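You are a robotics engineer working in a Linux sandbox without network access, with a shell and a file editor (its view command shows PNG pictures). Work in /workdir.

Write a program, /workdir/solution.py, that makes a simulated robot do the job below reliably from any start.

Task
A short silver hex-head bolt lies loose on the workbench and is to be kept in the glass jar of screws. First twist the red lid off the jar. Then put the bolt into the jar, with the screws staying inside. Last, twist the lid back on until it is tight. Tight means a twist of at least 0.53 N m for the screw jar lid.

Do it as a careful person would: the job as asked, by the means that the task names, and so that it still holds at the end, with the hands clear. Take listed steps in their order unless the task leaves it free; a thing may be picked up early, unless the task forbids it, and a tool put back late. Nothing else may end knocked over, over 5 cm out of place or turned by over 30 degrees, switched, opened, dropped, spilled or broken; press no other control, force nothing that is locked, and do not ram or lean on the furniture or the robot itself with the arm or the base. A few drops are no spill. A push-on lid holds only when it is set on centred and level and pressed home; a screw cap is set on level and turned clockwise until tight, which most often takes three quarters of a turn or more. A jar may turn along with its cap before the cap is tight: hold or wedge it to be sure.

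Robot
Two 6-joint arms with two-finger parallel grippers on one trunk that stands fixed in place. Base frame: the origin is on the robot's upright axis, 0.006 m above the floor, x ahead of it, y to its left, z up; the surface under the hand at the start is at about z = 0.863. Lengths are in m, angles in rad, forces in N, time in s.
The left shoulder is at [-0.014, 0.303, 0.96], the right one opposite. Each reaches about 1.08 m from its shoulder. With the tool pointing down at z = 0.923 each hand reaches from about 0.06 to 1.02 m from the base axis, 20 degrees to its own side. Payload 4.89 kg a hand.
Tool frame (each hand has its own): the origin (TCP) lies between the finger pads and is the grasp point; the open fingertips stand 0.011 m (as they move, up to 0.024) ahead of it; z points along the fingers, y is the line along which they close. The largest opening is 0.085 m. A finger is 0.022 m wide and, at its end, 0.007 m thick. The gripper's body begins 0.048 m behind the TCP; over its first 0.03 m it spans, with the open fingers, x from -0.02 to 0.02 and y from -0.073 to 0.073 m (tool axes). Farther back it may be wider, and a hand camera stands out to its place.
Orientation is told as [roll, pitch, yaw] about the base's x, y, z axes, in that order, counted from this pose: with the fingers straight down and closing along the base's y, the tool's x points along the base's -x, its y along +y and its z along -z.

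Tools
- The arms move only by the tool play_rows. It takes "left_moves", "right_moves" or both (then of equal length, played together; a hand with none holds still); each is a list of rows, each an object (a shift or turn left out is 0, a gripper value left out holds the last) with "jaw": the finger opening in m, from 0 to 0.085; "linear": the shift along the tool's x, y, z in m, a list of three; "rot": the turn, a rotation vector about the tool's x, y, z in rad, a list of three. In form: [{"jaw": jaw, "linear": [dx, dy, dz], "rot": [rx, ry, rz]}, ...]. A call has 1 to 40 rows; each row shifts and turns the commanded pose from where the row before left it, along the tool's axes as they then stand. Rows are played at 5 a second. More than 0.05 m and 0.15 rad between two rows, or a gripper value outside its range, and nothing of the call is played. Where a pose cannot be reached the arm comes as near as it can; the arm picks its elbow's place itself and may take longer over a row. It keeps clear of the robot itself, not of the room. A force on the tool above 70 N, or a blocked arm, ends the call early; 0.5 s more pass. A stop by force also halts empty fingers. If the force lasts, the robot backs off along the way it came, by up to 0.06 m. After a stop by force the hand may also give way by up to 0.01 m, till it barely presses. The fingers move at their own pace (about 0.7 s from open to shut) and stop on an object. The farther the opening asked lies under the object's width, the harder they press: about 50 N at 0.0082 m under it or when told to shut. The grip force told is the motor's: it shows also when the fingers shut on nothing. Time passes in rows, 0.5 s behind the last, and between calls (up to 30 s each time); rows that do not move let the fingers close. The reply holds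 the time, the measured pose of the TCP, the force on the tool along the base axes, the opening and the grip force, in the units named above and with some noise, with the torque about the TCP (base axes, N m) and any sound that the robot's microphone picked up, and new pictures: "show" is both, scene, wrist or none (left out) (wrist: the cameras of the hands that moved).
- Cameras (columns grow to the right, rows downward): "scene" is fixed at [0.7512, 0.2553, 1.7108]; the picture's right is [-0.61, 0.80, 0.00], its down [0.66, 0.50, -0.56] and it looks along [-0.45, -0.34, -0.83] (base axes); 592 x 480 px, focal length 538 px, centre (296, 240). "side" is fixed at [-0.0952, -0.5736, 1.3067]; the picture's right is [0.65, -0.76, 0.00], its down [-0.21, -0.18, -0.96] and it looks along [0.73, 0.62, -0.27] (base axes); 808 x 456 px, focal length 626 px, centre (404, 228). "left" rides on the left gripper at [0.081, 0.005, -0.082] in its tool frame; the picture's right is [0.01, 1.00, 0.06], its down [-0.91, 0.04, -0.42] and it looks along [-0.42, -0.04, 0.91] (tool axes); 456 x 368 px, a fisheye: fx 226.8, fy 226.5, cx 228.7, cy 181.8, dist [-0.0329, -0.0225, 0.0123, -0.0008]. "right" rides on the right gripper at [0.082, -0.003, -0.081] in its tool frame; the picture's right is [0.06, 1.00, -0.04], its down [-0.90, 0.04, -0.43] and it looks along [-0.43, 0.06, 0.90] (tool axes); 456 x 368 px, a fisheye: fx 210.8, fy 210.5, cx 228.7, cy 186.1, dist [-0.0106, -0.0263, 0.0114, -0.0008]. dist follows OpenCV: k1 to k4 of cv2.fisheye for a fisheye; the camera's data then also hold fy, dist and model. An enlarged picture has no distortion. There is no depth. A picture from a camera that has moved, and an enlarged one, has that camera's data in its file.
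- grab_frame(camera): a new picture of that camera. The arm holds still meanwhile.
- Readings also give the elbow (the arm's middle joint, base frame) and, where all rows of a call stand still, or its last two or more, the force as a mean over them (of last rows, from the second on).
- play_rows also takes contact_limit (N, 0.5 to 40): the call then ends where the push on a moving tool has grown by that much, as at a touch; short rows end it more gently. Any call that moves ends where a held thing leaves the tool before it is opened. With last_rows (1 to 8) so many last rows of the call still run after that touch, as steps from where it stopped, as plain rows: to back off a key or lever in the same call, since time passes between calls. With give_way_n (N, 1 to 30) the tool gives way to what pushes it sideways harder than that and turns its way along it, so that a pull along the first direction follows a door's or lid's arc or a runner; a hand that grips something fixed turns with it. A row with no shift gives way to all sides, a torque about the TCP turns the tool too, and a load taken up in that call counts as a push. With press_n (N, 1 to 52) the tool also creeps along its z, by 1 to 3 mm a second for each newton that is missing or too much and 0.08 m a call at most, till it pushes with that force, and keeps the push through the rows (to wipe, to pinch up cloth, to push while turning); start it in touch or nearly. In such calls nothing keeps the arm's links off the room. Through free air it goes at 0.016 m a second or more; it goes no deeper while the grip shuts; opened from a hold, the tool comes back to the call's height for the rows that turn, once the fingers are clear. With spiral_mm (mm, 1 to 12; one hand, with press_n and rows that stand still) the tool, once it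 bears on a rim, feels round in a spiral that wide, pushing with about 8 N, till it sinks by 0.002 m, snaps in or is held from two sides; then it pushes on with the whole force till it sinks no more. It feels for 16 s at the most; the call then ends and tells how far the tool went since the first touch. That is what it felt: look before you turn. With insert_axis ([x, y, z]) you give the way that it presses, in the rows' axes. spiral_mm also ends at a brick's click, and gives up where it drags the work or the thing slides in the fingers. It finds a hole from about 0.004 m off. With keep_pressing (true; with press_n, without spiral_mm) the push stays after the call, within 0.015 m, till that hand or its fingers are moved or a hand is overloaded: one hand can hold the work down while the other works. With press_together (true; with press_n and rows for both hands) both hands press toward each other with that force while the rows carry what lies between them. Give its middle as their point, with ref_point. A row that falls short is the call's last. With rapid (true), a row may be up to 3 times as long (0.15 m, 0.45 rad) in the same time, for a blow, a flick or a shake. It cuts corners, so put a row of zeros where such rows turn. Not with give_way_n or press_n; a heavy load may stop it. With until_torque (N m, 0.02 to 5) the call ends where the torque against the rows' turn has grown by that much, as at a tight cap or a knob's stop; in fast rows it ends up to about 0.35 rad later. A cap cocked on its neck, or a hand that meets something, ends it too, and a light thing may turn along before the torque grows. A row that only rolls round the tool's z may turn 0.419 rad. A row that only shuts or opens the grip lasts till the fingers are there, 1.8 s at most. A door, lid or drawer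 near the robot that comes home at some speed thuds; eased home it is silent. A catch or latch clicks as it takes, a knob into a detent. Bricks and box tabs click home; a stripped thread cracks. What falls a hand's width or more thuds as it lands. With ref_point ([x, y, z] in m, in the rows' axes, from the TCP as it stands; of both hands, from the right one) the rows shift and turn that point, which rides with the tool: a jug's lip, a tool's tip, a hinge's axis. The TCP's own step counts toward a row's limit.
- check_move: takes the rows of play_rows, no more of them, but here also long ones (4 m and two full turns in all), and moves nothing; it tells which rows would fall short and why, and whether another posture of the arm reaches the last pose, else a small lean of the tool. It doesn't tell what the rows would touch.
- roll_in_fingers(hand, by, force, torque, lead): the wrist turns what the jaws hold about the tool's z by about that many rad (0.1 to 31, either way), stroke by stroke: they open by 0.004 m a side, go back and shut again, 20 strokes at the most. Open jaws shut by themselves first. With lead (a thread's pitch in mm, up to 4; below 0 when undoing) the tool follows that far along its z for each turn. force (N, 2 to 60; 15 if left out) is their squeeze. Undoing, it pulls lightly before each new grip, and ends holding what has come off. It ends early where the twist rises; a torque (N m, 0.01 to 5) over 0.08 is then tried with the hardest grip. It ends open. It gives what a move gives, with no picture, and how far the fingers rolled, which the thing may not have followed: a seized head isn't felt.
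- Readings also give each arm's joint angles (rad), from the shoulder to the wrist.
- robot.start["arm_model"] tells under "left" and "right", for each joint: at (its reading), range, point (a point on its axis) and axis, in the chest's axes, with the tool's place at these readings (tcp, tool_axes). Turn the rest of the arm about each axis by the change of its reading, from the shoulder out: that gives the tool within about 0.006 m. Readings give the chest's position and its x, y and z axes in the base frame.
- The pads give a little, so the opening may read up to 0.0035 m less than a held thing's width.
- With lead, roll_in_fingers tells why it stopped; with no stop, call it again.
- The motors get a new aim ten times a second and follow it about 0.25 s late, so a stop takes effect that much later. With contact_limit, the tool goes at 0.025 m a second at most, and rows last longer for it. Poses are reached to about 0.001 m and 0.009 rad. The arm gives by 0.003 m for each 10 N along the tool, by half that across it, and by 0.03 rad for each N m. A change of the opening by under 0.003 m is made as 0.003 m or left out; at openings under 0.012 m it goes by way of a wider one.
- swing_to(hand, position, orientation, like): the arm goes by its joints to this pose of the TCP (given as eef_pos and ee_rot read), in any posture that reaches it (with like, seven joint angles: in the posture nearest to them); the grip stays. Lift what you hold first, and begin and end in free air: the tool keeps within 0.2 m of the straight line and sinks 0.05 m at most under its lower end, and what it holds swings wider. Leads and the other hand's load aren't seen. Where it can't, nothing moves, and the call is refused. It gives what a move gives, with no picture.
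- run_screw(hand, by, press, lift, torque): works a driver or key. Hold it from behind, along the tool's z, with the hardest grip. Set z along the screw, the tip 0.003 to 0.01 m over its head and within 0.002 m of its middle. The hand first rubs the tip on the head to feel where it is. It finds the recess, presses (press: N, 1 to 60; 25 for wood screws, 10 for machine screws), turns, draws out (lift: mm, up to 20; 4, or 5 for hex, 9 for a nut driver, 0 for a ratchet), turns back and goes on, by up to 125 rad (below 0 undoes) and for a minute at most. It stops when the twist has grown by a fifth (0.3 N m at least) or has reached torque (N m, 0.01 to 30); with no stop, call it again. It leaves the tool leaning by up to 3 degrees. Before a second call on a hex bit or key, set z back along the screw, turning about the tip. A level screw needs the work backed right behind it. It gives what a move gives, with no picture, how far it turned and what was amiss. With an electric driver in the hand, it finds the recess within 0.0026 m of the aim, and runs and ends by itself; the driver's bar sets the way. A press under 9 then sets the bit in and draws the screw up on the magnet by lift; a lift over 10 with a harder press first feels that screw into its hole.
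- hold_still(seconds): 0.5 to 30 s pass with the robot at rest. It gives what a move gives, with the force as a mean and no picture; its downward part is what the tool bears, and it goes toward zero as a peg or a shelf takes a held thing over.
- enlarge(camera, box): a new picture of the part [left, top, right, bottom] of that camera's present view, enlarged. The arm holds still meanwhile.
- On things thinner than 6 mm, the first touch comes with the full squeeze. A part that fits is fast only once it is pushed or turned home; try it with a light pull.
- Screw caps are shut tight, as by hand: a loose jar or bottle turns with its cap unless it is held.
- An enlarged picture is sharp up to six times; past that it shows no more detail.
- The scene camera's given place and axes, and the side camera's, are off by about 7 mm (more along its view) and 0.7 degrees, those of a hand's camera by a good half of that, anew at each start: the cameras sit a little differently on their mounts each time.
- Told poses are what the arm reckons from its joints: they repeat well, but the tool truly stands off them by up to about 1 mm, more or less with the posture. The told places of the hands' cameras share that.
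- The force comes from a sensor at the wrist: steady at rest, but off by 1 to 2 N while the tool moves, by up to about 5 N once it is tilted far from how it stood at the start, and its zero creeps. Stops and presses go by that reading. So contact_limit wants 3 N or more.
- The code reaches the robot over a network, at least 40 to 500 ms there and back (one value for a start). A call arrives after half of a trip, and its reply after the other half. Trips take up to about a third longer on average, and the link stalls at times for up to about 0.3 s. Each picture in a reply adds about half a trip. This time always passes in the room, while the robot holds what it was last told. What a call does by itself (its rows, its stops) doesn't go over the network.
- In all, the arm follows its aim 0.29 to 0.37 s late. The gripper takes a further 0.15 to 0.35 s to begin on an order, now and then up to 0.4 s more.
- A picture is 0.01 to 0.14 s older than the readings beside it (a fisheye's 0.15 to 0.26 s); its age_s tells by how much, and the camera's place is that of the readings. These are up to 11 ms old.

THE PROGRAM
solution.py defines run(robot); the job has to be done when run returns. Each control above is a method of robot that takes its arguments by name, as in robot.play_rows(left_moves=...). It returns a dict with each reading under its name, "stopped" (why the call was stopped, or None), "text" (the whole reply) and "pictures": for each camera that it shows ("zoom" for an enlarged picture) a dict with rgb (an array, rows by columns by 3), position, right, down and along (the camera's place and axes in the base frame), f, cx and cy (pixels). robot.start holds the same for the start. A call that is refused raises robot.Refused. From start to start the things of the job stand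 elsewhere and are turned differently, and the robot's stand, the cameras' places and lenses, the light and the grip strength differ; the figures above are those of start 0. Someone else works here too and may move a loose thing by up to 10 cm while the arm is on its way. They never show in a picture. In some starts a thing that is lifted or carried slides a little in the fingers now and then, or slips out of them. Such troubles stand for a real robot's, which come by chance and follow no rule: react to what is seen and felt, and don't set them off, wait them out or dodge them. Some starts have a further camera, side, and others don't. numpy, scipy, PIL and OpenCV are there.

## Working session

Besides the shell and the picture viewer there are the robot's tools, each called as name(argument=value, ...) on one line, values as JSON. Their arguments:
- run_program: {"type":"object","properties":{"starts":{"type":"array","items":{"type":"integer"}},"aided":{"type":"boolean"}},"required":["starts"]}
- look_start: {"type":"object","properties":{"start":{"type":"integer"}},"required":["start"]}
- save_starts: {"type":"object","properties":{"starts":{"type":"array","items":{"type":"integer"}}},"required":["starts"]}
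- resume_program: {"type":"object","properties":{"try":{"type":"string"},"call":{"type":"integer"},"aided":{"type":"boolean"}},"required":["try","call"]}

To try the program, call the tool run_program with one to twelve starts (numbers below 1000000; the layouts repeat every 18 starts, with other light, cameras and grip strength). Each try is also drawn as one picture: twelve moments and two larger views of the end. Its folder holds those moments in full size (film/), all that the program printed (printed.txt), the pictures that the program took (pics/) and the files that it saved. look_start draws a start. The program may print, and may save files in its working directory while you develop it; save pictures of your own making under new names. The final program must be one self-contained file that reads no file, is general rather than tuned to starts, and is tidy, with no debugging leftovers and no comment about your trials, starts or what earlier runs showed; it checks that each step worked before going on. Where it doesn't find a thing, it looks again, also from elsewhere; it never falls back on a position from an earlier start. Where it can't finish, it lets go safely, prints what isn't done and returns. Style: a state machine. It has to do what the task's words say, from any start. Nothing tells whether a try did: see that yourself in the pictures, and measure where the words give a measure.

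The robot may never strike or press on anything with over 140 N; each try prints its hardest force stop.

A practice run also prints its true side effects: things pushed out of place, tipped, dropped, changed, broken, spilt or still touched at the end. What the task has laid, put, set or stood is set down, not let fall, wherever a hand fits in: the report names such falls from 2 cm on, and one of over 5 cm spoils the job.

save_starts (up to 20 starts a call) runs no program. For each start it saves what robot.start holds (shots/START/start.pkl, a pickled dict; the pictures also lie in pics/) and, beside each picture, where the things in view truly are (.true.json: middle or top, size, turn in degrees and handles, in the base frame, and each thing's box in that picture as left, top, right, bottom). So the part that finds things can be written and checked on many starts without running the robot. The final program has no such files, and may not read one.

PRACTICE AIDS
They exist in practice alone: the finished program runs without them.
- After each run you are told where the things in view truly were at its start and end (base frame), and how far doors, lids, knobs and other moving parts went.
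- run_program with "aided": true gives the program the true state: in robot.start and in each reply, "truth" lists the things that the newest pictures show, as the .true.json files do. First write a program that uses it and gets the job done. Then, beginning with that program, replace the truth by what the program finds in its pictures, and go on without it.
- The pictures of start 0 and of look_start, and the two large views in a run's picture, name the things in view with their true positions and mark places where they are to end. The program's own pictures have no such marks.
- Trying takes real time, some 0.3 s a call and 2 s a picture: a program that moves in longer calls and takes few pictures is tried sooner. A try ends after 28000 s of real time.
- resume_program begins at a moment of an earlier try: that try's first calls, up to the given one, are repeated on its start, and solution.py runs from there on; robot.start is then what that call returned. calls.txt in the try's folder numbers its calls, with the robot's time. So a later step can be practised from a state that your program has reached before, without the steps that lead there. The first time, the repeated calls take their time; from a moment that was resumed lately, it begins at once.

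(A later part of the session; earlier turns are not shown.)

```bash
cd /workdir/dev && ls && cat build.sh && wc -l p*.py && cat p4_job.py
```

```text
arm0.py
build.sh
devtail.py
e1.py
e2.py
e3.py
e4.py
e5.py
ed.py
edit.py
faults.py
keys.py
kin.py
lv.py
p0_head.py
p1_kin.py
p2_vis.py
p3_hand.py
p4_job.py
plan.py
sol.py
t10.py
t11.py
t12.py
t2.py
t3.py
t4.py
t5.py
t6.py
t7.py
t7b.py
t8.py
t9.py
t_kin.py
vis.py
#!/bin/bash
# build.sh [extra.py] : dev build ; build.sh final : clean build
cd /workdir/dev
cat p0_head.py p1_kin.py p2_vis.py p3_hand.py p4_job.py devtail.py > sol.py
if [ "$1" = final ]; then cat p0_head.py p1_kin.py p2_vis.py p3_hand.py p4_job.py | grep -v '# DEV$' > ../solution.py
else cat sol.py $1 > ../solution.py; fi
python3 -m py_compile ../solution.py && wc -l ../solution.py
  111 p0_head.py
   64 p1_kin.py
  347 p2_vis.py
  148 p3_hand.py
  775 p4_job.py
   14 plan.py
 1459 total
# ---------------------------------------------------------------- the workplace

class Workplace:
    """What is known of the bench and the things on it, and how the hands look and get about there."""

    YAWS = np.arange(36) * math.pi / 18

    def __init__(self, robot):
        self.robot = robot
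        readings = dict(robot.start)
        self.hands = [Hand(robot, readings, side) for side in ("left", "right")]
        self.worker, self.holder = self.hands
        self.bench = BENCH_Z
        self.map = None
        self.jar = None    # the middle of its foot
        self.lid = None    # the middle of its top, while it lies on the bench
        self.bolt = None   # while it is on the bench
        self.no_bolt_at = []
        self.bearing = None  # along which the holder points at the jar

    # -- keeping clear

    def over_jar(self, height, shift=0.0):
        return at_height(self.jar, self.bench + height) + shift

    def obstacles(self, hand):
        """Balls for the other arm and the jar."""
        other = self.holder if hand is self.worker else self.worker
        balls = list(other.balls(other.joints, other.width))
        if self.jar is not None:
            balls += [[*self.over_jar(z), JAR_RADIUS + 0.002] for z in (0.015, 0.04, 0.06)]
            balls += [[*self.over_jar(0.09, 0.02 * heading(a)), 0.015] for a in self.YAWS[::4]]
        return np.array(balls)

    def under_holder(self, balls):
        over = self.holder.balls(self.holder.joints, self.holder.width)
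        over = over[over[:, 2] < self.bench + 0.2]
        return len(over) > 0 and gap_between(balls * [1, 1, 0, 1], over * [1, 1, 0, 1]) < 0.004

    def crowding(self, balls):
        """How far the balls reach into other things on the bench, or toward the wall and the room's sides."""
        worst = np.max(abs(balls[:, 1]) + balls[:, 3]) - 0.60
        if self.map is not None:
            low = balls[balls[:, 2] - balls[:, 3] < self.bench + 0.08]
            worst = max(worst, np.max(self.map.depth(balls) + balls[:, 3]) - 0.40, *(low[:, 3] - self.map.room(low)))
        return max(worst, 0.0)

    def best_pose(self, hand, poses, jaw, cost, least_gap=0.012):
        """Of the poses that the hand can come down to past the jar and the other arm, the roomiest and cheapest."""
        others, rated = self.obstacles(hand), []
        for p, R in poses:
            q = hand.solve(p, R)
            if q is not None:
                balls = hand.balls(q, jaw)
                gap = min(gap_between(balls + [0, 0, up, 0], others) for up in np.linspace(0, 0.13, 11))
                if gap >= least_gap:
                    rated.append((cost(q, balls) + 100 * self.crowding(balls) - 60 * min(gap, 0.04), p, R))
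        best = min(rated, key=lambda r: r[0], default=[math.inf])
        return best[1:] if best[0] < math.inf else None

    @staticmethod
    def least_turn(hand):
        return lambda q, balls: 0.3 * abs(q[6] - hand.joints[6])

    def route(self, hand, p, R, z):
        """Poses up to the height z, across and down to p; the tool turns the way that its joints allow."""
        a, b = at_height(hand.p, max(z, hand.p[2])), at_height(p, max(z, p[2]))
        qa, qb = hand.kinematics.inverse(a, hand.R, hand.flip), hand.kinematics.inverse(b, R, hand.flip)
        if qa is None or qb is None:
            return None
        shares = np.linspace(0, 1, 17)
        axes = [hand.kinematics.forward(qa + (qb - qa) * s)[2] for s in shares]
        rate = 16 * max(np.linalg.norm(turn_between(u, v)) for u, v in zip(axes, axes[1:]))
        step = 0.025 if hand.load else 0.04
        count = max(1, math.ceil(rate / 0.14), math.ceil(np.linalg.norm(b - a) / step))
        across = [(a + (b - a) * s, hand.kinematics.forward(qa + (qb - qa) * s)[2]) for s in np.arange(1, count) / count]
        up = [(x, hand.R) for x in np.linspace(hand.p, a, math.ceil((a[2] - hand.p[2]) / step) + 1)[1:]]
        down = [(x, R) for x in np.linspace(b, p, math.ceil((b[2] - p[2]) / step) + 1)]
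        return up + across + down

    def travel(self, hand, p, R, jaw=None):
        """Bring a hand to a pose by the lowest route that is clear."""
        if jaw is not None and jaw < hand.width - 0.012:
            hand.set_jaw(jaw)
        others, opening, rated = self.obstacles(hand), jaw or hand.width, []
        for height in (0.05, 0.09, 0.14, 0.18, 0.23, 0.28, 0.34):
            poses = self.route(hand, p, R, self.bench + height)
            postures = [hand.kinematics.inverse(*pose, hand.flip) for pose in poses or []]
            if poses and all(q is not None for q in postures):
                balls = np.array([hand.balls(q, opening) for q in postures])
                lowest = np.min(balls[..., 2] - balls[..., 3], axis=1)
                balls = balls.reshape(-1, 4)
                gap = gap_between(balls, others)
                if gap > 0 and lowest.min() >= min(self.bench, lowest[0], lowest[-1]):
                    rated.append((height + 20 * self.crowding(balls) - 20 * min(gap, 0.02), poses))
        if not rated:
            raise Stuck(f"the {hand.side} hand has no clear way")
        if not hand.follow(min(rated, key=lambda r: r[0])[1], jaw=jaw, settle=2):
            raise Stuck(f"the {self.side} arm was stopped on its way")
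        hand.true_up()

    def rest_pose(self, hand):
        places = [np.array([0.36, hand.outward * y, self.bench + 0.33]) for y in (0.30, 0.35, 0.40, 0.45)]
        return next((p for p in places if self.jar is None or apart(p, self.jar) > 0.33), places[-1]), tool_axes(0.0)

    # -- looking

    def pictures(self, hands):
        return [View("scene", self.robot.grab_frame(camera="scene")["pictures"]["scene"])] + [hand.picture() for hand in hands]

    def enlarged(self, view, place, half=0.06):
        pixels = view.project([place + half * heading(a) for a in self.YAWS])
        box = np.clip([pixels.min(0), pixels.max(0)], 0, view.size).round().astype(int)
        data = self.robot.enlarge(camera=view.name, box=box.ravel().tolist())["pictures"]["zoom"]
        return View(view.name, data, view.correction)

    def search(self, hands, find):
        """Apply find to new pictures, from where the hands are and then from elsewhere over the bench."""
        found = find(self.pictures(hands))
        for x, y in ((0.52, 0.28), (0.60, 0.05), (0.50, -0.12), (0.66, 0.34), (0.38, 0.32)):
            for hand in hands:
                if found is None:
                    place = np.array([x, hand.outward * y, self.bench + 0.28])
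                    pose = self.best_pose(hand, [(place, tool_axes(a)) for a in self.YAWS], 0.085, lambda q, _: abs(q[6]), 0.04)
                    if pose:
                        self.travel(hand, *pose, jaw=0.085)
                        found = find(self.pictures(hands))
        return found

    def spot_bolt(self, views):
        """Check the likely places in enlarged pictures; gives the first clear match for the bolt, else the best fair one."""
        if self.map is None:
            places = bolt_candidates(views, self.bench, lambda places: True)
        else:
            places = bolt_candidates(views, self.bench, lambda places: abs(self.map.depth(places) - 0.19) < 0.18)
            places += [self.over_jar(SHANK / 2, 0.062 * heading(a)) for a in self.YAWS[::6]]
        fair = [(0.68, None)]
        for place in places:
            seeing = [view for view in views if view.shows(view.project(place), 8)]
            seeing.sort(key=lambda view: -view.focal[0] * (view.position - place)[2] ** 3 / np.sum((view.position - place) ** 2) ** 2)
            for view in seeing[:2]:
                likeness, bolt = match_bolt(self.enlarged(view, place), place)
                likeness -= 0.08 * any(apart(bolt, empty) < 0.02 for empty in self.no_bolt_at)
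                if likeness > 0.78 and not stands(bolt):
                    return bolt
                fair.append((likeness, bolt))
        return max(fair, key=lambda match: match[0])[1]

    def look_poses(self, hand, place):
        """Poses that have the hand's camera straight above a place."""
        return [(at_height(place - R @ hand.camera, place[2] + LOOK_HEIGHT), R) for R in map(tool_axes, self.YAWS)]

    def measure(self, hand, fit, place, cost=None):
        """Look straight down on a thing. Gives what fit makes of it, or None, and the picture."""
        for _ in range(3):
            poses = self.look_poses(hand, place[:3])
            choices = (self.best_pose(hand, [(p + UP * extra, R) for p, R in poses], hand.width, cost or self.least_turn(hand))
                       for extra in (0.0, 0.06, 0.12))
            pose = next(filter(None, choices), None)
            if pose is None:
                raise Stuck(f"the {hand.side} hand can't get its camera over the place")
            self.travel(hand, *pose)
            view = self.enlarged(hand.picture(), place[:3])
            found = fit(view, place[:3])
            note('measured', fit.__name__, found)  # DEV
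            if found is None or apart(found, place) < 0.015:
                return found, view
            place = found
        return None, view

    def calibrate(self, hand, top):
        """Measure the lid with the hand turned three ways; the differences tell how its camera truly sits."""
        hand.camera_error, rows, seen = np.zeros(3), [], []
        for roll in np.array([1.8, 0.0, -1.8]) * np.sign(hand.joints[6] or 1.0):
            top, _ = self.measure(hand, fit_circle, top, lambda q, _: 3 * abs(q[6] - roll))
            if top is None:
                return None
            rows.append(np.c_[np.eye(2), -hand.R[:2, :2]])
            seen.append(top[:2])
        rows, seen = np.vstack(rows), np.concatenate(seen)
        fit = np.linalg.solve(rows.T @ rows + np.diag([0, 0, 0.01, 0.01]), rows.T @ seen)
        note('calibrated', fit, rows @ fit - seen)  # DEV
        if np.max(abs(rows @ fit - seen)) > 0.002 or np.linalg.norm(fit[2:]) > 0.016:
            return None
        hand.camera_error, hand.calibrated = np.array([*fit[2:], 0.0]), True
        return at_height(fit, top[2])

    # -- choosing grips and places

    def hold_pose(self, bearing, back=0.0, up=0.0):
        """The holder's pose with its fingers round the jar, pointing along bearing, camera on top."""
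        p = self.over_jar(HOLD_HEIGHT + up) - (0.002 + back) * heading(bearing)
        return p, tool_axes(bearing + math.pi, math.pi / 2 - HOLD_DIP)

    def hold_bearings(self):
        """Bearings on which the holder can come at the jar, the best first."""
        hand, rated = self.holder, []
        loose = lid_balls(self.lid) if self.bolt is None else bolt_balls(self.bolt)
        usual = -0.4 * hand.outward if self.bearing is None else self.bearing
        for bearing in -hand.outward * np.arange(-0.7, 1.3, 0.05):
            way = [hand.solve(*self.hold_pose(bearing, *offset), -1) for offset in ((0, 0), (HOLD_STANDOFF, 0), (HOLD_STANDOFF, 0.19))]
            if any(q is None for q in way):
                continue
            balls = np.vstack([hand.balls(q, 0.085) for q in way[:2]])
            cost = abs(bearing - usual) + 40 * self.crowding(balls) - 60 * min(gap_between(balls, loose), 0.055)
            cost += max(6 * max(q[3] - 2.55, 0) + 4 * max(0.7 - abs(math.sin(q[5])), 0) for q in way)
            rated.append((cost, bearing))
        return [bearing for _, bearing in sorted(rated)]

    def worker_reaches_jar(self, shift=0.0):
        poses = self.look_poses(self.worker, self.over_jar(LID_TOP, shift))[::3]
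        return np.mean([self.worker.solve(*pose) is not None for pose in poses]) > 0.65

    def slide_is_free(self, shift):
        """Whether the holder can slide the jar by shift without meeting anything."""
        hand, gaps = self.holder, []
        for share in np.linspace(0, 1, 7):
            q = hand.solve(hand.p + shift * share, hand.R)
            if q is None:
                return False
            balls = np.vstack([hand.balls(q, hand.width), [*self.over_jar(0.01, shift * share), JAR_RADIUS]])
            gaps.append([min(gap_between(balls, bolt_balls(self.bolt)), 0.03), -self.crowding(balls + [0, 0, 0, 0.01])])
        return np.all(np.array(gaps) >= np.array(gaps[0]) - 1e-4)

    def slide_into_reach(self):
        """The shortest free slide along the bench's front strip after which the worker reaches the jar."""
        deepest = max(self.map.depth(self.jar), 0.12)
        for distance in np.arange(0.03, 0.36, 0.02):
            for shift in (distance * heading(a) for a in self.YAWS):
                if 0.07 <= self.map.depth(self.jar + shift) <= deepest and self.worker_reaches_jar(shift) and self.slide_is_free(shift):
                    return shift
        raise Stuck("the jar can't be brought into the reach of both hands")

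    def lid_pose(self, top, lean=0.0, least_gap=0.004):
        """The worker's pose for taking or leaving the lid on the bench, with a free view of it if that can be."""
        hand, others = self.worker, self.obstacles(self.worker)

        def cost(q, _):
            _, p, R = hand.kinematics.forward(q)
            sight = np.array([[*(p + R @ hand.camera * 0.6), 0.015]])
            return -0.3 * hand.room_to_twist(1, q) - 100 * min(gap_between(sight, others), 0.02)

        poses = [(top + UP * (LID_GRIP + FINGER_HALF_WIDTH * lean), tool_axes(a, lean)) for a in self.YAWS]
        return None if self.under_holder(lid_balls(top)) else self.best_pose(hand, poses, LID_OPEN, cost, least_gap)

    def low_pose(self, place, yaw, lean, width=SHANK):
        """The pose in which the fingers, closed to that width, just reach the bench on both sides of a place."""
        R = tool_axes(yaw, lean)
        p = place - R @ [-FINGER_HALF_WIDTH * lean / BOLT_LEAN, 0, fingertip(width)]
        return at_height(p, self.bench + FINGER_HALF_WIDTH * math.sin(lean) + fingertip(width) * math.cos(lean)), R

    def bolt_grip(self, bolt, least_gap=0.003):
        """The worker's pose for lifting the bolt as it is, and the width gripped; None if there is no room.

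        Close to the jar the hand leans away from it, or takes the bolt by its two ends.
        """
        middle = bolt[:3]
        if stands(bolt):
< truncated lines 309-498 >
...T @ (seen - top))  # DEV
            if seen is None or np.any(abs(hand.R.T @ (seen - top))[1:] > [0.006, 0.016]):
                return self.start_over
        if not hand.feel(self.hold_pose(bearing)[0], 8.0):
            return self.start_over
        hand.set_jaw(0.05)
        if not hand.holds(2 * JAR_RADIUS, 0.006):
            return self.start_over
        if self.opened:
            return self.look_into_jar
        if not self.worker_reaches_jar():
            self.slide_jar(self.slide_into_reach())
        return self.unscrew

    def slide_jar(self, shift):
        hand, before = self.holder, self.holder.p
        note('slide', shift)  # DEV
        arrived = any(hand.move(before + shift, step=0.005, contact_limit=15.0) for _ in range(2))
        moved = (hand.p - before) * [1, 1, 0]
        self.jar, self.slid = self.jar + moved, self.slid + moved
        if not arrived or not hand.holds(2 * JAR_RADIUS, 0.006):
            raise Stuck("the jar couldn't be slid along the bench")

    def unscrew(self):
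        """Give the lid most of a turn anticlockwise and try with a light pull whether it is off."""
        hand, top = self.worker, self.over_jar(LID_TOP)
        top = self.measure(hand, fit_circle, top)[0] if hand.calibrated else self.calibrate(hand, top)
        if top is None:
            return self.unscrew
        self.jar = at_height(top, self.bench)
        self.travel(hand, top + UP * 0.04, self.twisting_axes(-1), jaw=LID_OPEN)
        if self.grip_lid(top):
            lies_loose = self.opened and hand.feel(hand.p + UP * 0.012, 6.0)
            if not lies_loose:
                hand.twist(-0.3, 0.03)
                hand.twist(0.15 - hand.room_to_twist(-1), 0.14)
            if hand.feel(hand.p + UP * 0.025, 6.0) and hand.holds(2 * LID_RADIUS, 0.005):
                hand.carry("lid", lid_balls(hand.p - UP * LID_GRIP))
                self.opened = True
                return self.park_lid
            self.leave_lid()
        return self.unscrew

    def grip_lid(self, top):
        """Feel down round the lid and close on it. If that fails the hand goes up again, empty."""
        hand = self.worker
        if hand.feel(top + UP * LID_GRIP):
            hand.set_jaw(LID_SHUT)
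            if hand.holds(2 * LID_RADIUS, 0.005):
                return True
        self.leave_lid()
        return False

    def leave_lid(self):
        self.worker.set_jaw(LID_OPEN)
        self.worker.rise(0.04)

    def lift(self, thing, balls):
        """Lift what the worker has gripped off the bench, and a little away from the jar."""
        hand = self.worker
        hand.carry(thing, balls)
        hand.move(hand.p + UP * 0.025 + 0.004 * unit((hand.p - self.jar) * [1, 1, 0]), step=0.01)

    def set_down(self, pose, opening):
        """Lower what the worker carries until it bears on the bench, and let go of it."""
        hand, (p, R) = self.worker, pose
        self.travel(hand, p + UP * 0.025, R)
        if not hand.touch_down(self.bench + FINGERTIP - 0.01):
            raise Stuck("the bench wasn't felt under the hand")
        hand.set_jaw(opening)
        hand.rise(0.04)

    def park_lid(self):
        pose = self.parking_pose()
        self.set_down(pose, LID_OPEN)
        self.lid = at_height(pose[0], self.bench + LID_HEIGHT)
        return self.look_into_jar

    def look_into_jar(self):
        """Measure the open mouth, and see whether the bolt has joined the screws."""
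        ring, view = self.measure(self.worker, fit_circle, self.over_jar(RING_TOP), lambda q, _: abs(self.worker.room_to_twist(1, q) - 4.5))
        if ring is None:
            return self.look_into_jar
        self.jar = at_height(ring, self.bench)
        contents = jar_contents(view, ring)
        if not self.bolt_let_go:
            self.screws_alone = contents
        elif bolt_was_added(self.screws_alone, contents):
            self.bolt_inside, self.bolt = True, None
        self.bolt_let_go = False
        if self.bolt is not None:
            return self.locate_bolt
        return self.take_lid if self.holder_at_jar else self.hold_jar

    def locate_bolt(self):
        """Measure how the bolt lies and choose the way to take it."""
        hand = self.worker
        wanted = hand.kinematics.inverse(at_height(self.bolt, self.bench + 0.1), tool_axes(np.nan_to_num(self.bolt[3])))
        bolt, _ = self.measure(hand, fit_bolt, self.bolt, None if wanted is None else lambda q, _: 0.3 * abs(q[6] - wanted[6]))
        if bolt is None:
            self.no_bolt_at.append(self.bolt)
            self.bolt = self.search([hand], self.spot_bolt)
            return self.look_into_jar if self.bolt is None else self.locate_bolt
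        self.bolt = bolt
        if self.standing_poses(bolt):
            return self.stand_bolt
        if self.bolt_grip(bolt):
            return self.insert_bolt if stands(bolt) else self.relay_bolt
        self.make_room("bolt")
        return self.look_into_jar

    def pinch_bolt(self, pose, width):
        """Feel down on both sides of the bolt, close on it and lift. False if that missed."""
        hand, (p, R) = self.worker, pose
        self.travel(hand, p + UP * 0.05, R, jaw=width + PLAY)
        if hand.feel(p + UP * 0.015):
            hand.touch_down(p[2] - (0.001 if stands(self.bolt) else 0.01))
        note('pinch', hand.p - p, width, R[2, 2])  # DEV
        hand.rise(0.0007 + fingertip(width) - fingertip(width + PLAY))
        hand.set_jaw(max(width - 0.01, 0.0))
        if hand.holds(width, 0.003):
            self.lift("bolt", bolt_balls(self.bolt))
            return True
        hand.set_jaw(max(width, hand.width) + PLAY)
        hand.rise(0.03)
        return False

    def relay_bolt(self):
        """Lay the bolt where there is room to stand it up."""
        grip, width = self.bolt_grip(self.bolt)
        pose, laid = self.laying_pose(grip, width)
        if self.pinch_bolt(grip, width):
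            self.set_down(pose, width + PLAY)
            self.bolt = laid
        return self.locate_bolt

    def stand_bolt(self):
        grip, pose, head = self.standing_poses(self.bolt)
        if self.pinch_bolt(grip, SHANK):
            self.set_down(pose, SHANK + 2 * PLAY)
            self.bolt = np.array([*head[:2], self.bolt[2], math.nan])
        return self.locate_bolt

    def insert_bolt(self):
        """Take the standing bolt from above, reach into the mouth with it, and let go of it at the screws."""
        hand = self.worker
        if not self.pinch_bolt(*self.bolt_grip(self.bolt)):
            return self.locate_bolt
        sideways = [tool_axes(self.bearing + a) for a in np.linspace(1.3, 2 * math.pi - 1.3, 15)]
        pose = self.best_pose(hand, [(self.over_jar(0.18), R) for R in sideways], SHANK, self.least_turn(hand), 0.0)
        if pose is None:
            raise Stuck("the jar's mouth is out of reach")
        above, R = pose
        self.travel(hand, above, R)
        self.enlarged(hand.picture(), hand.p - UP * 0.035, 0.045)  # DEV
        for aside in (0.0, 0.012, -0.012):
            hand.move(above + aside * R[:, 0])
            if hand.feel(self.over_jar(0.132, aside * R[:, 0]), 3.0) and hand.feel(self.over_jar(0.116, 0.3 * aside * R[:, 0]), 3.0):
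                hand.touch_down(self.bench + 0.087)
                note('release', hand.p[2] - self.bench)  # DEV
                hand.set_jaw(hand.width + 0.005)
                self.bolt_let_go = True
                hand.feel(hand.p + UP * 0.045, 10.0)
                hand.move(at_height(hand.p, above[2]))
                return self.look_into_jar
            hand.move(at_height(hand.p, above[2]))
        p, R = self.parking_pose()
        self.set_down((p + UP * 0.04, R), SHANK + PLAY)
        self.bolt[:2] = p[:2]
        return self.look_into_jar

    def take_lid(self):
        hand = self.worker
        top, _ = self.measure(hand, fit_circle, self.lid)
        if top is None:
            return self.seek_lid
        self.lid = top
        lean = 0.0 if self.holder_at_jar or self.lid_pose(top) else 0.2
        pose = self.lid_pose(top, lean)
        if pose is None:
            self.make_room("lid")
            return self.take_lid
        self.travel(hand, pose[0] + UP * 0.04, pose[1], jaw=LID_OPEN)
        if not self.grip_lid(pose[0] - UP * LID_GRIP):
            return self.take_lid
        self.lid, self.lid_as_taken = None, self.lid_in_hand()
        self.lift("lid", lid_balls(top))
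        return self.seat_lid if self.holder_at_jar else self.park_lid

    def seek_lid(self):
        """The lid isn't where it was: it may have fallen back on the jar, or lie anywhere on the bench."""
        hand = self.worker
        top, view = self.measure(hand, fit_circle, self.over_jar(LID_TOP + 0.007))
        if top is not None and find_lid([view], top[2]) is not None:
            return self.unscrew
        self.lid = self.search([hand], lambda views: find_lid(views, self.bench + LID_HEIGHT))
        if self.lid is None:
            raise Stuck("the lid wasn't found again")
        return self.look_into_jar

    def lid_in_hand(self):
        hand = self.worker
        return lid_in_fingers(self.enlarged(hand.picture(), hand.p + hand.R[:, 2] * 0.015, 0.05), *hand.measured())

    def seat_lid(self):
        """Set the lid level on the neck, however it has slid in the fingers; it has to sink to the thread's start."""
        hand, shut, level = self.worker, self.over_jar(LID_TOP), self.twisting_axes(1)
        self.travel(hand, shut + UP * 0.05, level)
        now = self.lid_in_hand()
        slid = np.zeros(4) if now is None or self.lid_as_taken is None else now - self.lid_as_taken
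        note('slid', slid)  # DEV
        if np.any(abs(slid) > [0.012, 0.004, 0.015, 0.3]):
            return self.park_lid
        top, R = np.array([slid[0], 0.0, slid[2] + LID_GRIP]), level @ turn([0, -slid[3] * (abs(slid[3]) > 0.03), 0])

        def height():
            return (hand.p + hand.R @ top - shut)[2]

        hand.move(shut + UP * 0.025 - R @ top, R, step=0.01, settle=1)
        hand.touch_down(hand.p[2] - 0.03)
        note('seat', height())  # DEV
        if height() > 0.006:
            hand.touch_down(hand.p[2] - 0.015)
            note('seat', height())  # DEV
        if height() > 0.006:
            hand.feel_round()
            note('seat', height())  # DEV
        if not -0.003 < height() < 0.007:
            hand.move(at_height(hand.p, shut[2] + 0.05), step=0.01)
            return self.park_lid
        hand.set_jaw(LID_OPEN)
        hand.move(shut + UP * (0.0025 + LID_GRIP), level, settle=2)
        hand.true_up()
        self.turned = 0.0
        return self.tighten

    def tighten(self):
        """Run the lid down its thread, then add twist in small steps until it is well past tight or the grip gives."""
        hand = self.worker
        idle, room, twists, home = hand.read("ft_torque")[2], hand.room_to_twist(1), [0.0], False
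        hand.set_jaw(LID_SHUT)
        if not hand.holds(2 * LID_RADIUS, 0.005):
            self.leave_lid()
            return self.seek_lid
        hand.rise(-0.001)
        while not home and hand.room_to_twist(1) > 0.15:
            if twists[-1] < 0.1:
                hand.twist(hand.room_to_twist(1) - 0.1, 0.03, until_torque=0.2)
            hand.twist(0.015, 0.015, settle=2)
            twists.append(hand.read("ft_torque")[2] - idle)
            gives = len(twists) > 22 and max(twists[-22:]) < max(twists[:-22]) + 0.02
            home = twists[-1] >= TIGHTEN_TO or (gives and max(twists) > TIGHT)
        self.turned += room - hand.room_to_twist(1)
        note('twist', max(twists), len(twists), self.turned, np.round(twists, 2))  # DEV
        if home or self.turned > 10:
            self.leave_lid()
            # A lid that jams early is cocked; one that never tightens has missed the thread.
            self.tight = home and self.turned > 2.5
            return self.finish if self.tight else self.unscrew
        hand.set_jaw(LID_OPEN)
        hand.move(at_height(hand.p, self.bench + LID_TOP + LID_GRIP), hand.R @ turn([0, 0, -3.0]))
        return self.tighten

    def recover(self):
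        """Something fell from the worker's fingers: let it come to rest, then find out where."""
        hand = self.worker
        fallen, hand.load = hand.load, None
        hand.rise(0.06, settle=5)
        hand.set_jaw(SHANK + PLAY)
        if fallen == "lid":
            return self.seek_lid
        self.bolt, self.bolt_let_go = np.array([*hand.p[:2], *self.bolt[2:]]), True
        return self.look_into_jar

    def let_go_of_jar(self):
        """Open by stages, and again if the jar clings to a pad, which shows as the lid going sideways with it."""
        hand, top, width = self.holder, self.over_jar(LID_TOP), self.holder.width
        held = lid_from_the_side(hand.picture(), top) if hand.holds(2 * JAR_RADIUS, 0.006) else None
        for _ in range(4):
            for opening in (width + 0.003, width + 0.007, width + 0.003, 0.085):
                hand.set_jaw(min(opening, 0.085))
            free = None if held is None else lid_from_the_side(hand.picture(), top)
            note('letgo', None if free is None else (free - held) @ hand.R)  # DEV
            if free is None or abs((free - held) @ hand.R[:, 1]) < 0.005:
                return
        raise Stuck("the jar clings to the fingers")

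    def withdraw_holder(self):
        hand = self.holder
        if self.holder_at_jar:
            self.let_go_of_jar()
            hand.move(at_height(self.hold_pose(self.bearing, HOLD_STANDOFF)[0], hand.p[2]), step=0.012)
            hand.move(at_height(hand.p, self.bench + HOLD_HEIGHT + 0.19))
            self.holder_at_jar = False

    def put_jar_back(self):
        if self.holder_at_jar and self.slid.any():
            self.slide_jar(-self.slid)

    def rest_worker(self):
        self.travel(self.worker, *self.rest_pose(self.worker))

    def finish(self):
        if not self.bolt_inside:
            raise Stuck("the bolt was seen neither in the jar nor on the bench")
        self.rest_worker()
        self.put_jar_back()
        self.withdraw_holder()

    def give_up(self, trouble):
        """Put down whatever is carried, take the hands away and say what is left undone."""
        def unload():
            if self.worker.load:
                p, R = self.parking_pose()
                self.set_down((p + UP * 0.04, R), LID_OPEN)

        for step in (unload, self.rest_worker, self.put_jar_back, self.withdraw_holder):
            try:
                step()
            except Exception as more:
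                self.worker.load = None
                print(f"While letting go: {more}")
        steps = (("twisting the lid off", self.opened), ("putting the bolt in", self.bolt_inside), ("tightening the lid", self.tight))
        print(f"Stopped because {trouble}. Not done: {', '.join(name for name, done in steps if not done) or 'tidying up'}.")


def run(robot):
    Job(robot).run()
```

```bash
cd /workdir/dev && sed -n 250,500p p4_job.py
```

```text
        return at_height(p, self.bench + FINGER_HALF_WIDTH * math.sin(lean) + fingertip(width) * math.cos(lean)), R

    def bolt_grip(self, bolt, least_gap=0.003):
        """The worker's pose for lifting the bolt as it is, and the width gripped; None if there is no room.

        Close to the jar the hand leans away from it, or takes the bolt by its two ends.
        """
        middle = bolt[:3]
        if stands(bolt):
            tips = at_height(middle, self.bench + BOLT_LENGTH - BOLT_GRIP)
            ways = [(SHANK, [(tips + UP * FINGERTIP, tool_axes(a)) for a in self.YAWS])]
        else:
            holds = ((SHANK, middle + 0.004 * heading(bolt[3]), bolt[3]), (BOLT_LENGTH, middle, bolt[3] + math.pi / 2))
            ways = [(width, [self.low_pose(place, yaw + a, lean, width) for a in (0, math.pi)])
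                    for width, place, yaw in holds for lean in (0.0, 0.3, 0.6, 0.8)]
        for width, poses in ways:
            pose = self.best_pose(self.worker, poses, width + PLAY, self.least_turn(self.worker), least_gap)
            if pose and not self.under_holder(bolt_balls(bolt)):
                return pose, width
        return None

    def standing_poses(self, bolt, least_gap=0.01):
        """The worker's poses for taking the lying bolt's tip at a slant and for standing it on its head; None if there is no room."""
        hand, along = self.worker, heading(bolt[3])
        head = at_height(bolt[:3] - BOLT_LENGTH / 2 * along, self.bench)
        if stands(bolt) or self.map.depth(head) < 0.045:
            return None

        def cost(q, balls):
            low = balls[balls[:, 2] - balls[:, 3] < self.bench + 0.08]
            in_front = np.max(self.map.depth(low)) < max(0.18, self.map.depth(bolt) + 0.03)
            off_lid = gap_between(balls, np.array([[*(self.lid - UP * 0.04), 0.05]])) > 0
            turned = np.linalg.norm(turn_between(R, hand.kinematics.forward(q)[2]))
            return turned if in_front and off_lid and self.crowding(balls) == 0 and abs(q[6] - first[6]) < 3.0 else math.inf

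        p, R = self.low_pose(bolt[:3] + 0.012 * along, bolt[3], BOLT_LEAN)
        first = hand.solve(p, R)
        if not self.best_pose(hand, [(p, R)], SHANK + PLAY, cost, least_gap) or not self.bolt_grip(np.array([*head, math.nan]), 0.01):
            return None
        to_head = R.T @ (head + UP * HEAD / 2 - p)
        ends = [(head - end @ to_head, end) for end in (tool_axes(bolt[3] + a, BOLT_LEAN - math.pi / 2) for a in self.YAWS[::2])]
        end = self.best_pose(hand, ends, SHANK + PLAY, cost, least_gap)
        return end and ((p, R), end, head)

    def free_places(self, near, avoid):
        """Bare places on the bench's front strip in reach, away from the jar, the holder and one more thing; the best first."""
        places = self.map.places[::4, ::4].reshape(-1, 2)
        depth = self.map.depth(places)
        cost = apart(places, near) + 2 * abs(depth - 0.11) + 8 * np.maximum(0.08 - self.map.room(places), 0)
        fit = (depth > 0.075) & (depth < 0.19) & (self.map.room(places) > 0.045)
        fit &= apart(places, self.worker.kinematics.point[0]) < 0.78
        for thing in [self.jar, self.jar - 0.1 * heading(self.bearing)] + ([] if avoid is None else [avoid]):
            fit &= apart(places, thing) > 0.11
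        return [at_height(p, self.bench) for p in places[fit][np.argsort(cost[fit])]]

    def parking_pose(self):
        for place in self.free_places(self.jar, self.bolt):
            pose = self.lid_pose(place + UP * LID_HEIGHT, least_gap=0.025)
            if pose:
                return pose
        raise Stuck("there is no free place to set things down")

    def laying_pose(self, grip, width):
        """Where to bring the grip so that the bolt lies well for being stood up, and how it then lies."""
        for place in self.free_places(self.bolt, self.lid)[:240:4]:
            for angle in sorted(wrap(self.YAWS[::2]), key=abs):
                spin = turn(UP * angle)
                pose = (place + spin @ (grip[0] - at_height(self.bolt, self.bench)), spin @ grip[1])
                bolt = np.array([*place[:2], self.bolt[2], self.bolt[3] + angle])
                if self.best_pose(self.worker, [pose], width + PLAY, lambda q, _: 0.0):
                    if all(self.standing_poses(bolt + [0, 0, 0, error], 0.025) for error in (0, -0.15, 0.15)):
                        return pose, bolt
        raise Stuck("there is no free place to stand the bolt up")

    def twisting_axes(self, sense):
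        """Tool axes over the jar that leave the wrist nearly a full turn in that sense."""
        hand, p = self.worker, self.over_jar(LID_TOP + LID_GRIP)
        reached = [R for R in map(tool_axes, self.YAWS) if hand.solve(p, R) is not None]
        if not reached:
            raise Stuck("the jar's lid is out of reach")
        return min(reached, key=lambda R: abs(hand.room_to_twist(-sense, hand.solve(p, R)) - 0.3))


# ---------------------------------------------------------------- the state machine

class Job(Workplace):
    """Each state does one step, checks it and returns the next state."""

    MOST_VISITS = 8

    def __init__(self, robot):
        super().__init__(robot)
        self.holder_at_jar = False
        self.slid = np.zeros(3)   # how far the jar has been slid from its place
        self.screws_alone = None  # how the open jar looks without the bolt
        self.bolt_let_go = False
        self.lid_as_taken = None  # how the lid sat in the fingers before it was lifted
        self.turned = 0.0         # how far the lid has been screwed on
        self.opened = self.bolt_inside = self.tight = False

    def run(self):
        state, visits = self.survey, Counter()
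        try:
            while state:
                visits[state.__name__] += 1
                note('STATE', state.__name__)  # DEV
                if visits[state.__name__] > self.MOST_VISITS:
                    raise Stuck(f"the step '{state.__name__.replace('_', ' ')}' keeps failing")
                try:
                    state = state()
                except Slipped:
                    state, visits = self.recover, Counter(recover=visits["recover"])
            print("Done: the bolt is in the jar and the lid is tight.")
        except Exception as trouble:
            note('!TROUBLE', traceback.format_exc()[-700:])  # DEV
            self.give_up(trouble)

    def survey(self):
        """Find the jar and the bolt, map the bench and share out the work."""
        views = []

        def find(pictures):
            views.extend(pictures)
            top = find_lid(pictures, self.bench + LID_TOP)
            self.jar = self.jar if top is None else at_height(top, self.bench)
            self.bolt = self.spot_bolt(pictures) if self.bolt is None else self.bolt
            return None if self.jar is None or self.bolt is None else True

        self.jar = self.bolt = self.map = self.bearing = None
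        if not self.search(self.hands, find):
            raise Stuck(f"the {'jar' if self.jar is None else 'bolt'} wasn't found")
        self.map = BenchMap(views, self.bench, self.jar, self.bolt)
        self.worker, self.holder = sorted(self.hands, key=lambda hand: (
            apart(self.bolt, hand.kinematics.point[0]) > 0.82, hand.outward * (self.jar[1] - self.bolt[1])))
        note('survey', self.jar, self.bolt, self.worker.side, self.map.edge, self.map.inward)  # DEV
        self.rest_worker()
        return self.measure_jar

    def measure_jar(self):
        """Take the jar's place with the holder's camera and its height with the holder's fingertips."""
        hand = self.holder
        top = self.calibrate(hand, self.over_jar(LID_TOP))
        if top is None:
            return self.start_over
        self.jar = at_height(top, self.bench)
        self.travel(hand, top + UP * (FINGERTIP + 0.035), hand.R, jaw=0.016)
        touched = hand.touch_down(top[2] + FINGERTIP - 0.03)
        bench = hand.read("eef_pos")[2] - FINGERTIP - LID_TOP
        hand.rise(0.1, jaw=0.085)
        if not touched or abs(bench - BENCH_Z) > 0.028:
            return self.start_over
        self.bench = bench
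        self.bolt[2] = bench + SHANK / 2
        note('bench', bench)  # DEV
        return self.hold_jar

    def start_over(self):
        """The jar isn't where it was: clear the view and look afresh."""
        self.rest_holder()
        return self.look_into_jar if self.opened else self.survey

    def rest_holder(self):
        p, R = np.array([0.45, self.holder.outward * 0.3, self.bench + 0.33]), tool_axes(0.0)
        if self.holder.flip != 1:
            self.rest_worker()
            self.withdraw_holder()
            self.holder.swing(p, R, 1)
        self.travel(self.holder, *(self.rest_pose(self.holder) if self.opened else (p, R)), jaw=0.085)

    def make_room(self, thing):
        """Take the holder away for a while, so that the worker can get at something beside or under it."""
        if not self.holder_at_jar:
            raise Stuck(f"the {thing} lies where the fingers can't get at it")
        self.rest_holder()

    def hold_jar(self):
        """Grip the jar from the side; while it is shut, its lid shows on the way whether it is still there."""
        hand, top = self.holder, self.over_jar(LID_TOP)
        self.rest_worker()
        for bearing in self.hold_bearings()[:24:3]:
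            try:
                hand.swing(*self.hold_pose(bearing, HOLD_STANDOFF, 0.19), -1)
                break
            except self.robot.Refused:
                continue
        else:
            raise Stuck("the jar can't be gripped from the side")
        note('bearing', bearing, hand.joints)  # DEV
        if not self.opened:
            seen = find_lid(self.pictures([hand]), top[2])
            if seen is not None and apart(seen, top) > 0.025:
                return self.start_over
        self.bearing, self.holder_at_jar = bearing, True
        hand.move(self.hold_pose(bearing, HOLD_STANDOFF, 0.1)[0])
        if not hand.feel(self.hold_pose(bearing, HOLD_STANDOFF)[0], 8.0):
            return self.start_over
        if not self.opened:
            seen = lid_from_the_side(hand.picture(), top)
            note('side', seen, None if seen is None else hand.R.T @ (seen - top))  # DEV
            if seen is None or np.any(abs(hand.R.T @ (seen - top))[1:] > [0.006, 0.016]):
                return self.start_over
        if not hand.feel(self.hold_pose(bearing)[0], 8.0):
            return self.start_over
        hand.set_jaw(0.05)
        if not hand.holds(2 * JAR_RADIUS, 0.006):
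            return self.start_over
        if self.opened:
            return self.look_into_jar
        if not self.worker_reaches_jar():
            self.slide_jar(self.slide_into_reach())
        return self.unscrew

    def slide_jar(self, shift):
        hand, before = self.holder, self.holder.p
        note('slide', shift)  # DEV
        arrived = any(hand.move(before + shift, step=0.005, contact_limit=15.0) for _ in range(2))
        moved = (hand.p - before) * [1, 1, 0]
        self.jar, self.slid = self.jar + moved, self.slid + moved
        if not arrived or not hand.holds(2 * JAR_RADIUS, 0.006):
            raise Stuck("the jar couldn't be slid along the bench")

    def unscrew(self):
        """Give the lid most of a turn anticlockwise and try with a light pull whether it is off."""
        hand, top = self.worker, self.over_jar(LID_TOP)
        top = self.measure(hand, fit_circle, top)[0] if hand.calibrated else self.calibrate(hand, top)
        if top is None:
            return self.unscrew
        self.jar = at_height(top, self.bench)
        self.travel(hand, top + UP * 0.04, self.twisting_axes(-1), jaw=LID_OPEN)
        if self.grip_lid(top):
            lies_loose = self.opened and hand.feel(hand.p + UP * 0.012, 6.0)
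            if not lies_loose:
                hand.twist(-0.3, 0.03)
                hand.twist(0.15 - hand.room_to_twist(-1), 0.14)
            if hand.feel(hand.p + UP * 0.025, 6.0) and hand.holds(2 * LID_RADIUS, 0.005):
                hand.carry("lid", lid_balls(hand.p - UP * LID_GRIP))
                self.opened = True
                return self.park_lid
            self.leave_lid()
        return self.unscrew

    def grip_lid(self, top):
        """Feel down round the lid and close on it. If that fails the hand goes up again, empty."""
        hand = self.worker
        if hand.feel(top + UP * LID_GRIP):
            hand.set_jaw(LID_SHUT)
            if hand.holds(2 * LID_RADIUS, 0.005):
                return True
        self.leave_lid()
        return False
```

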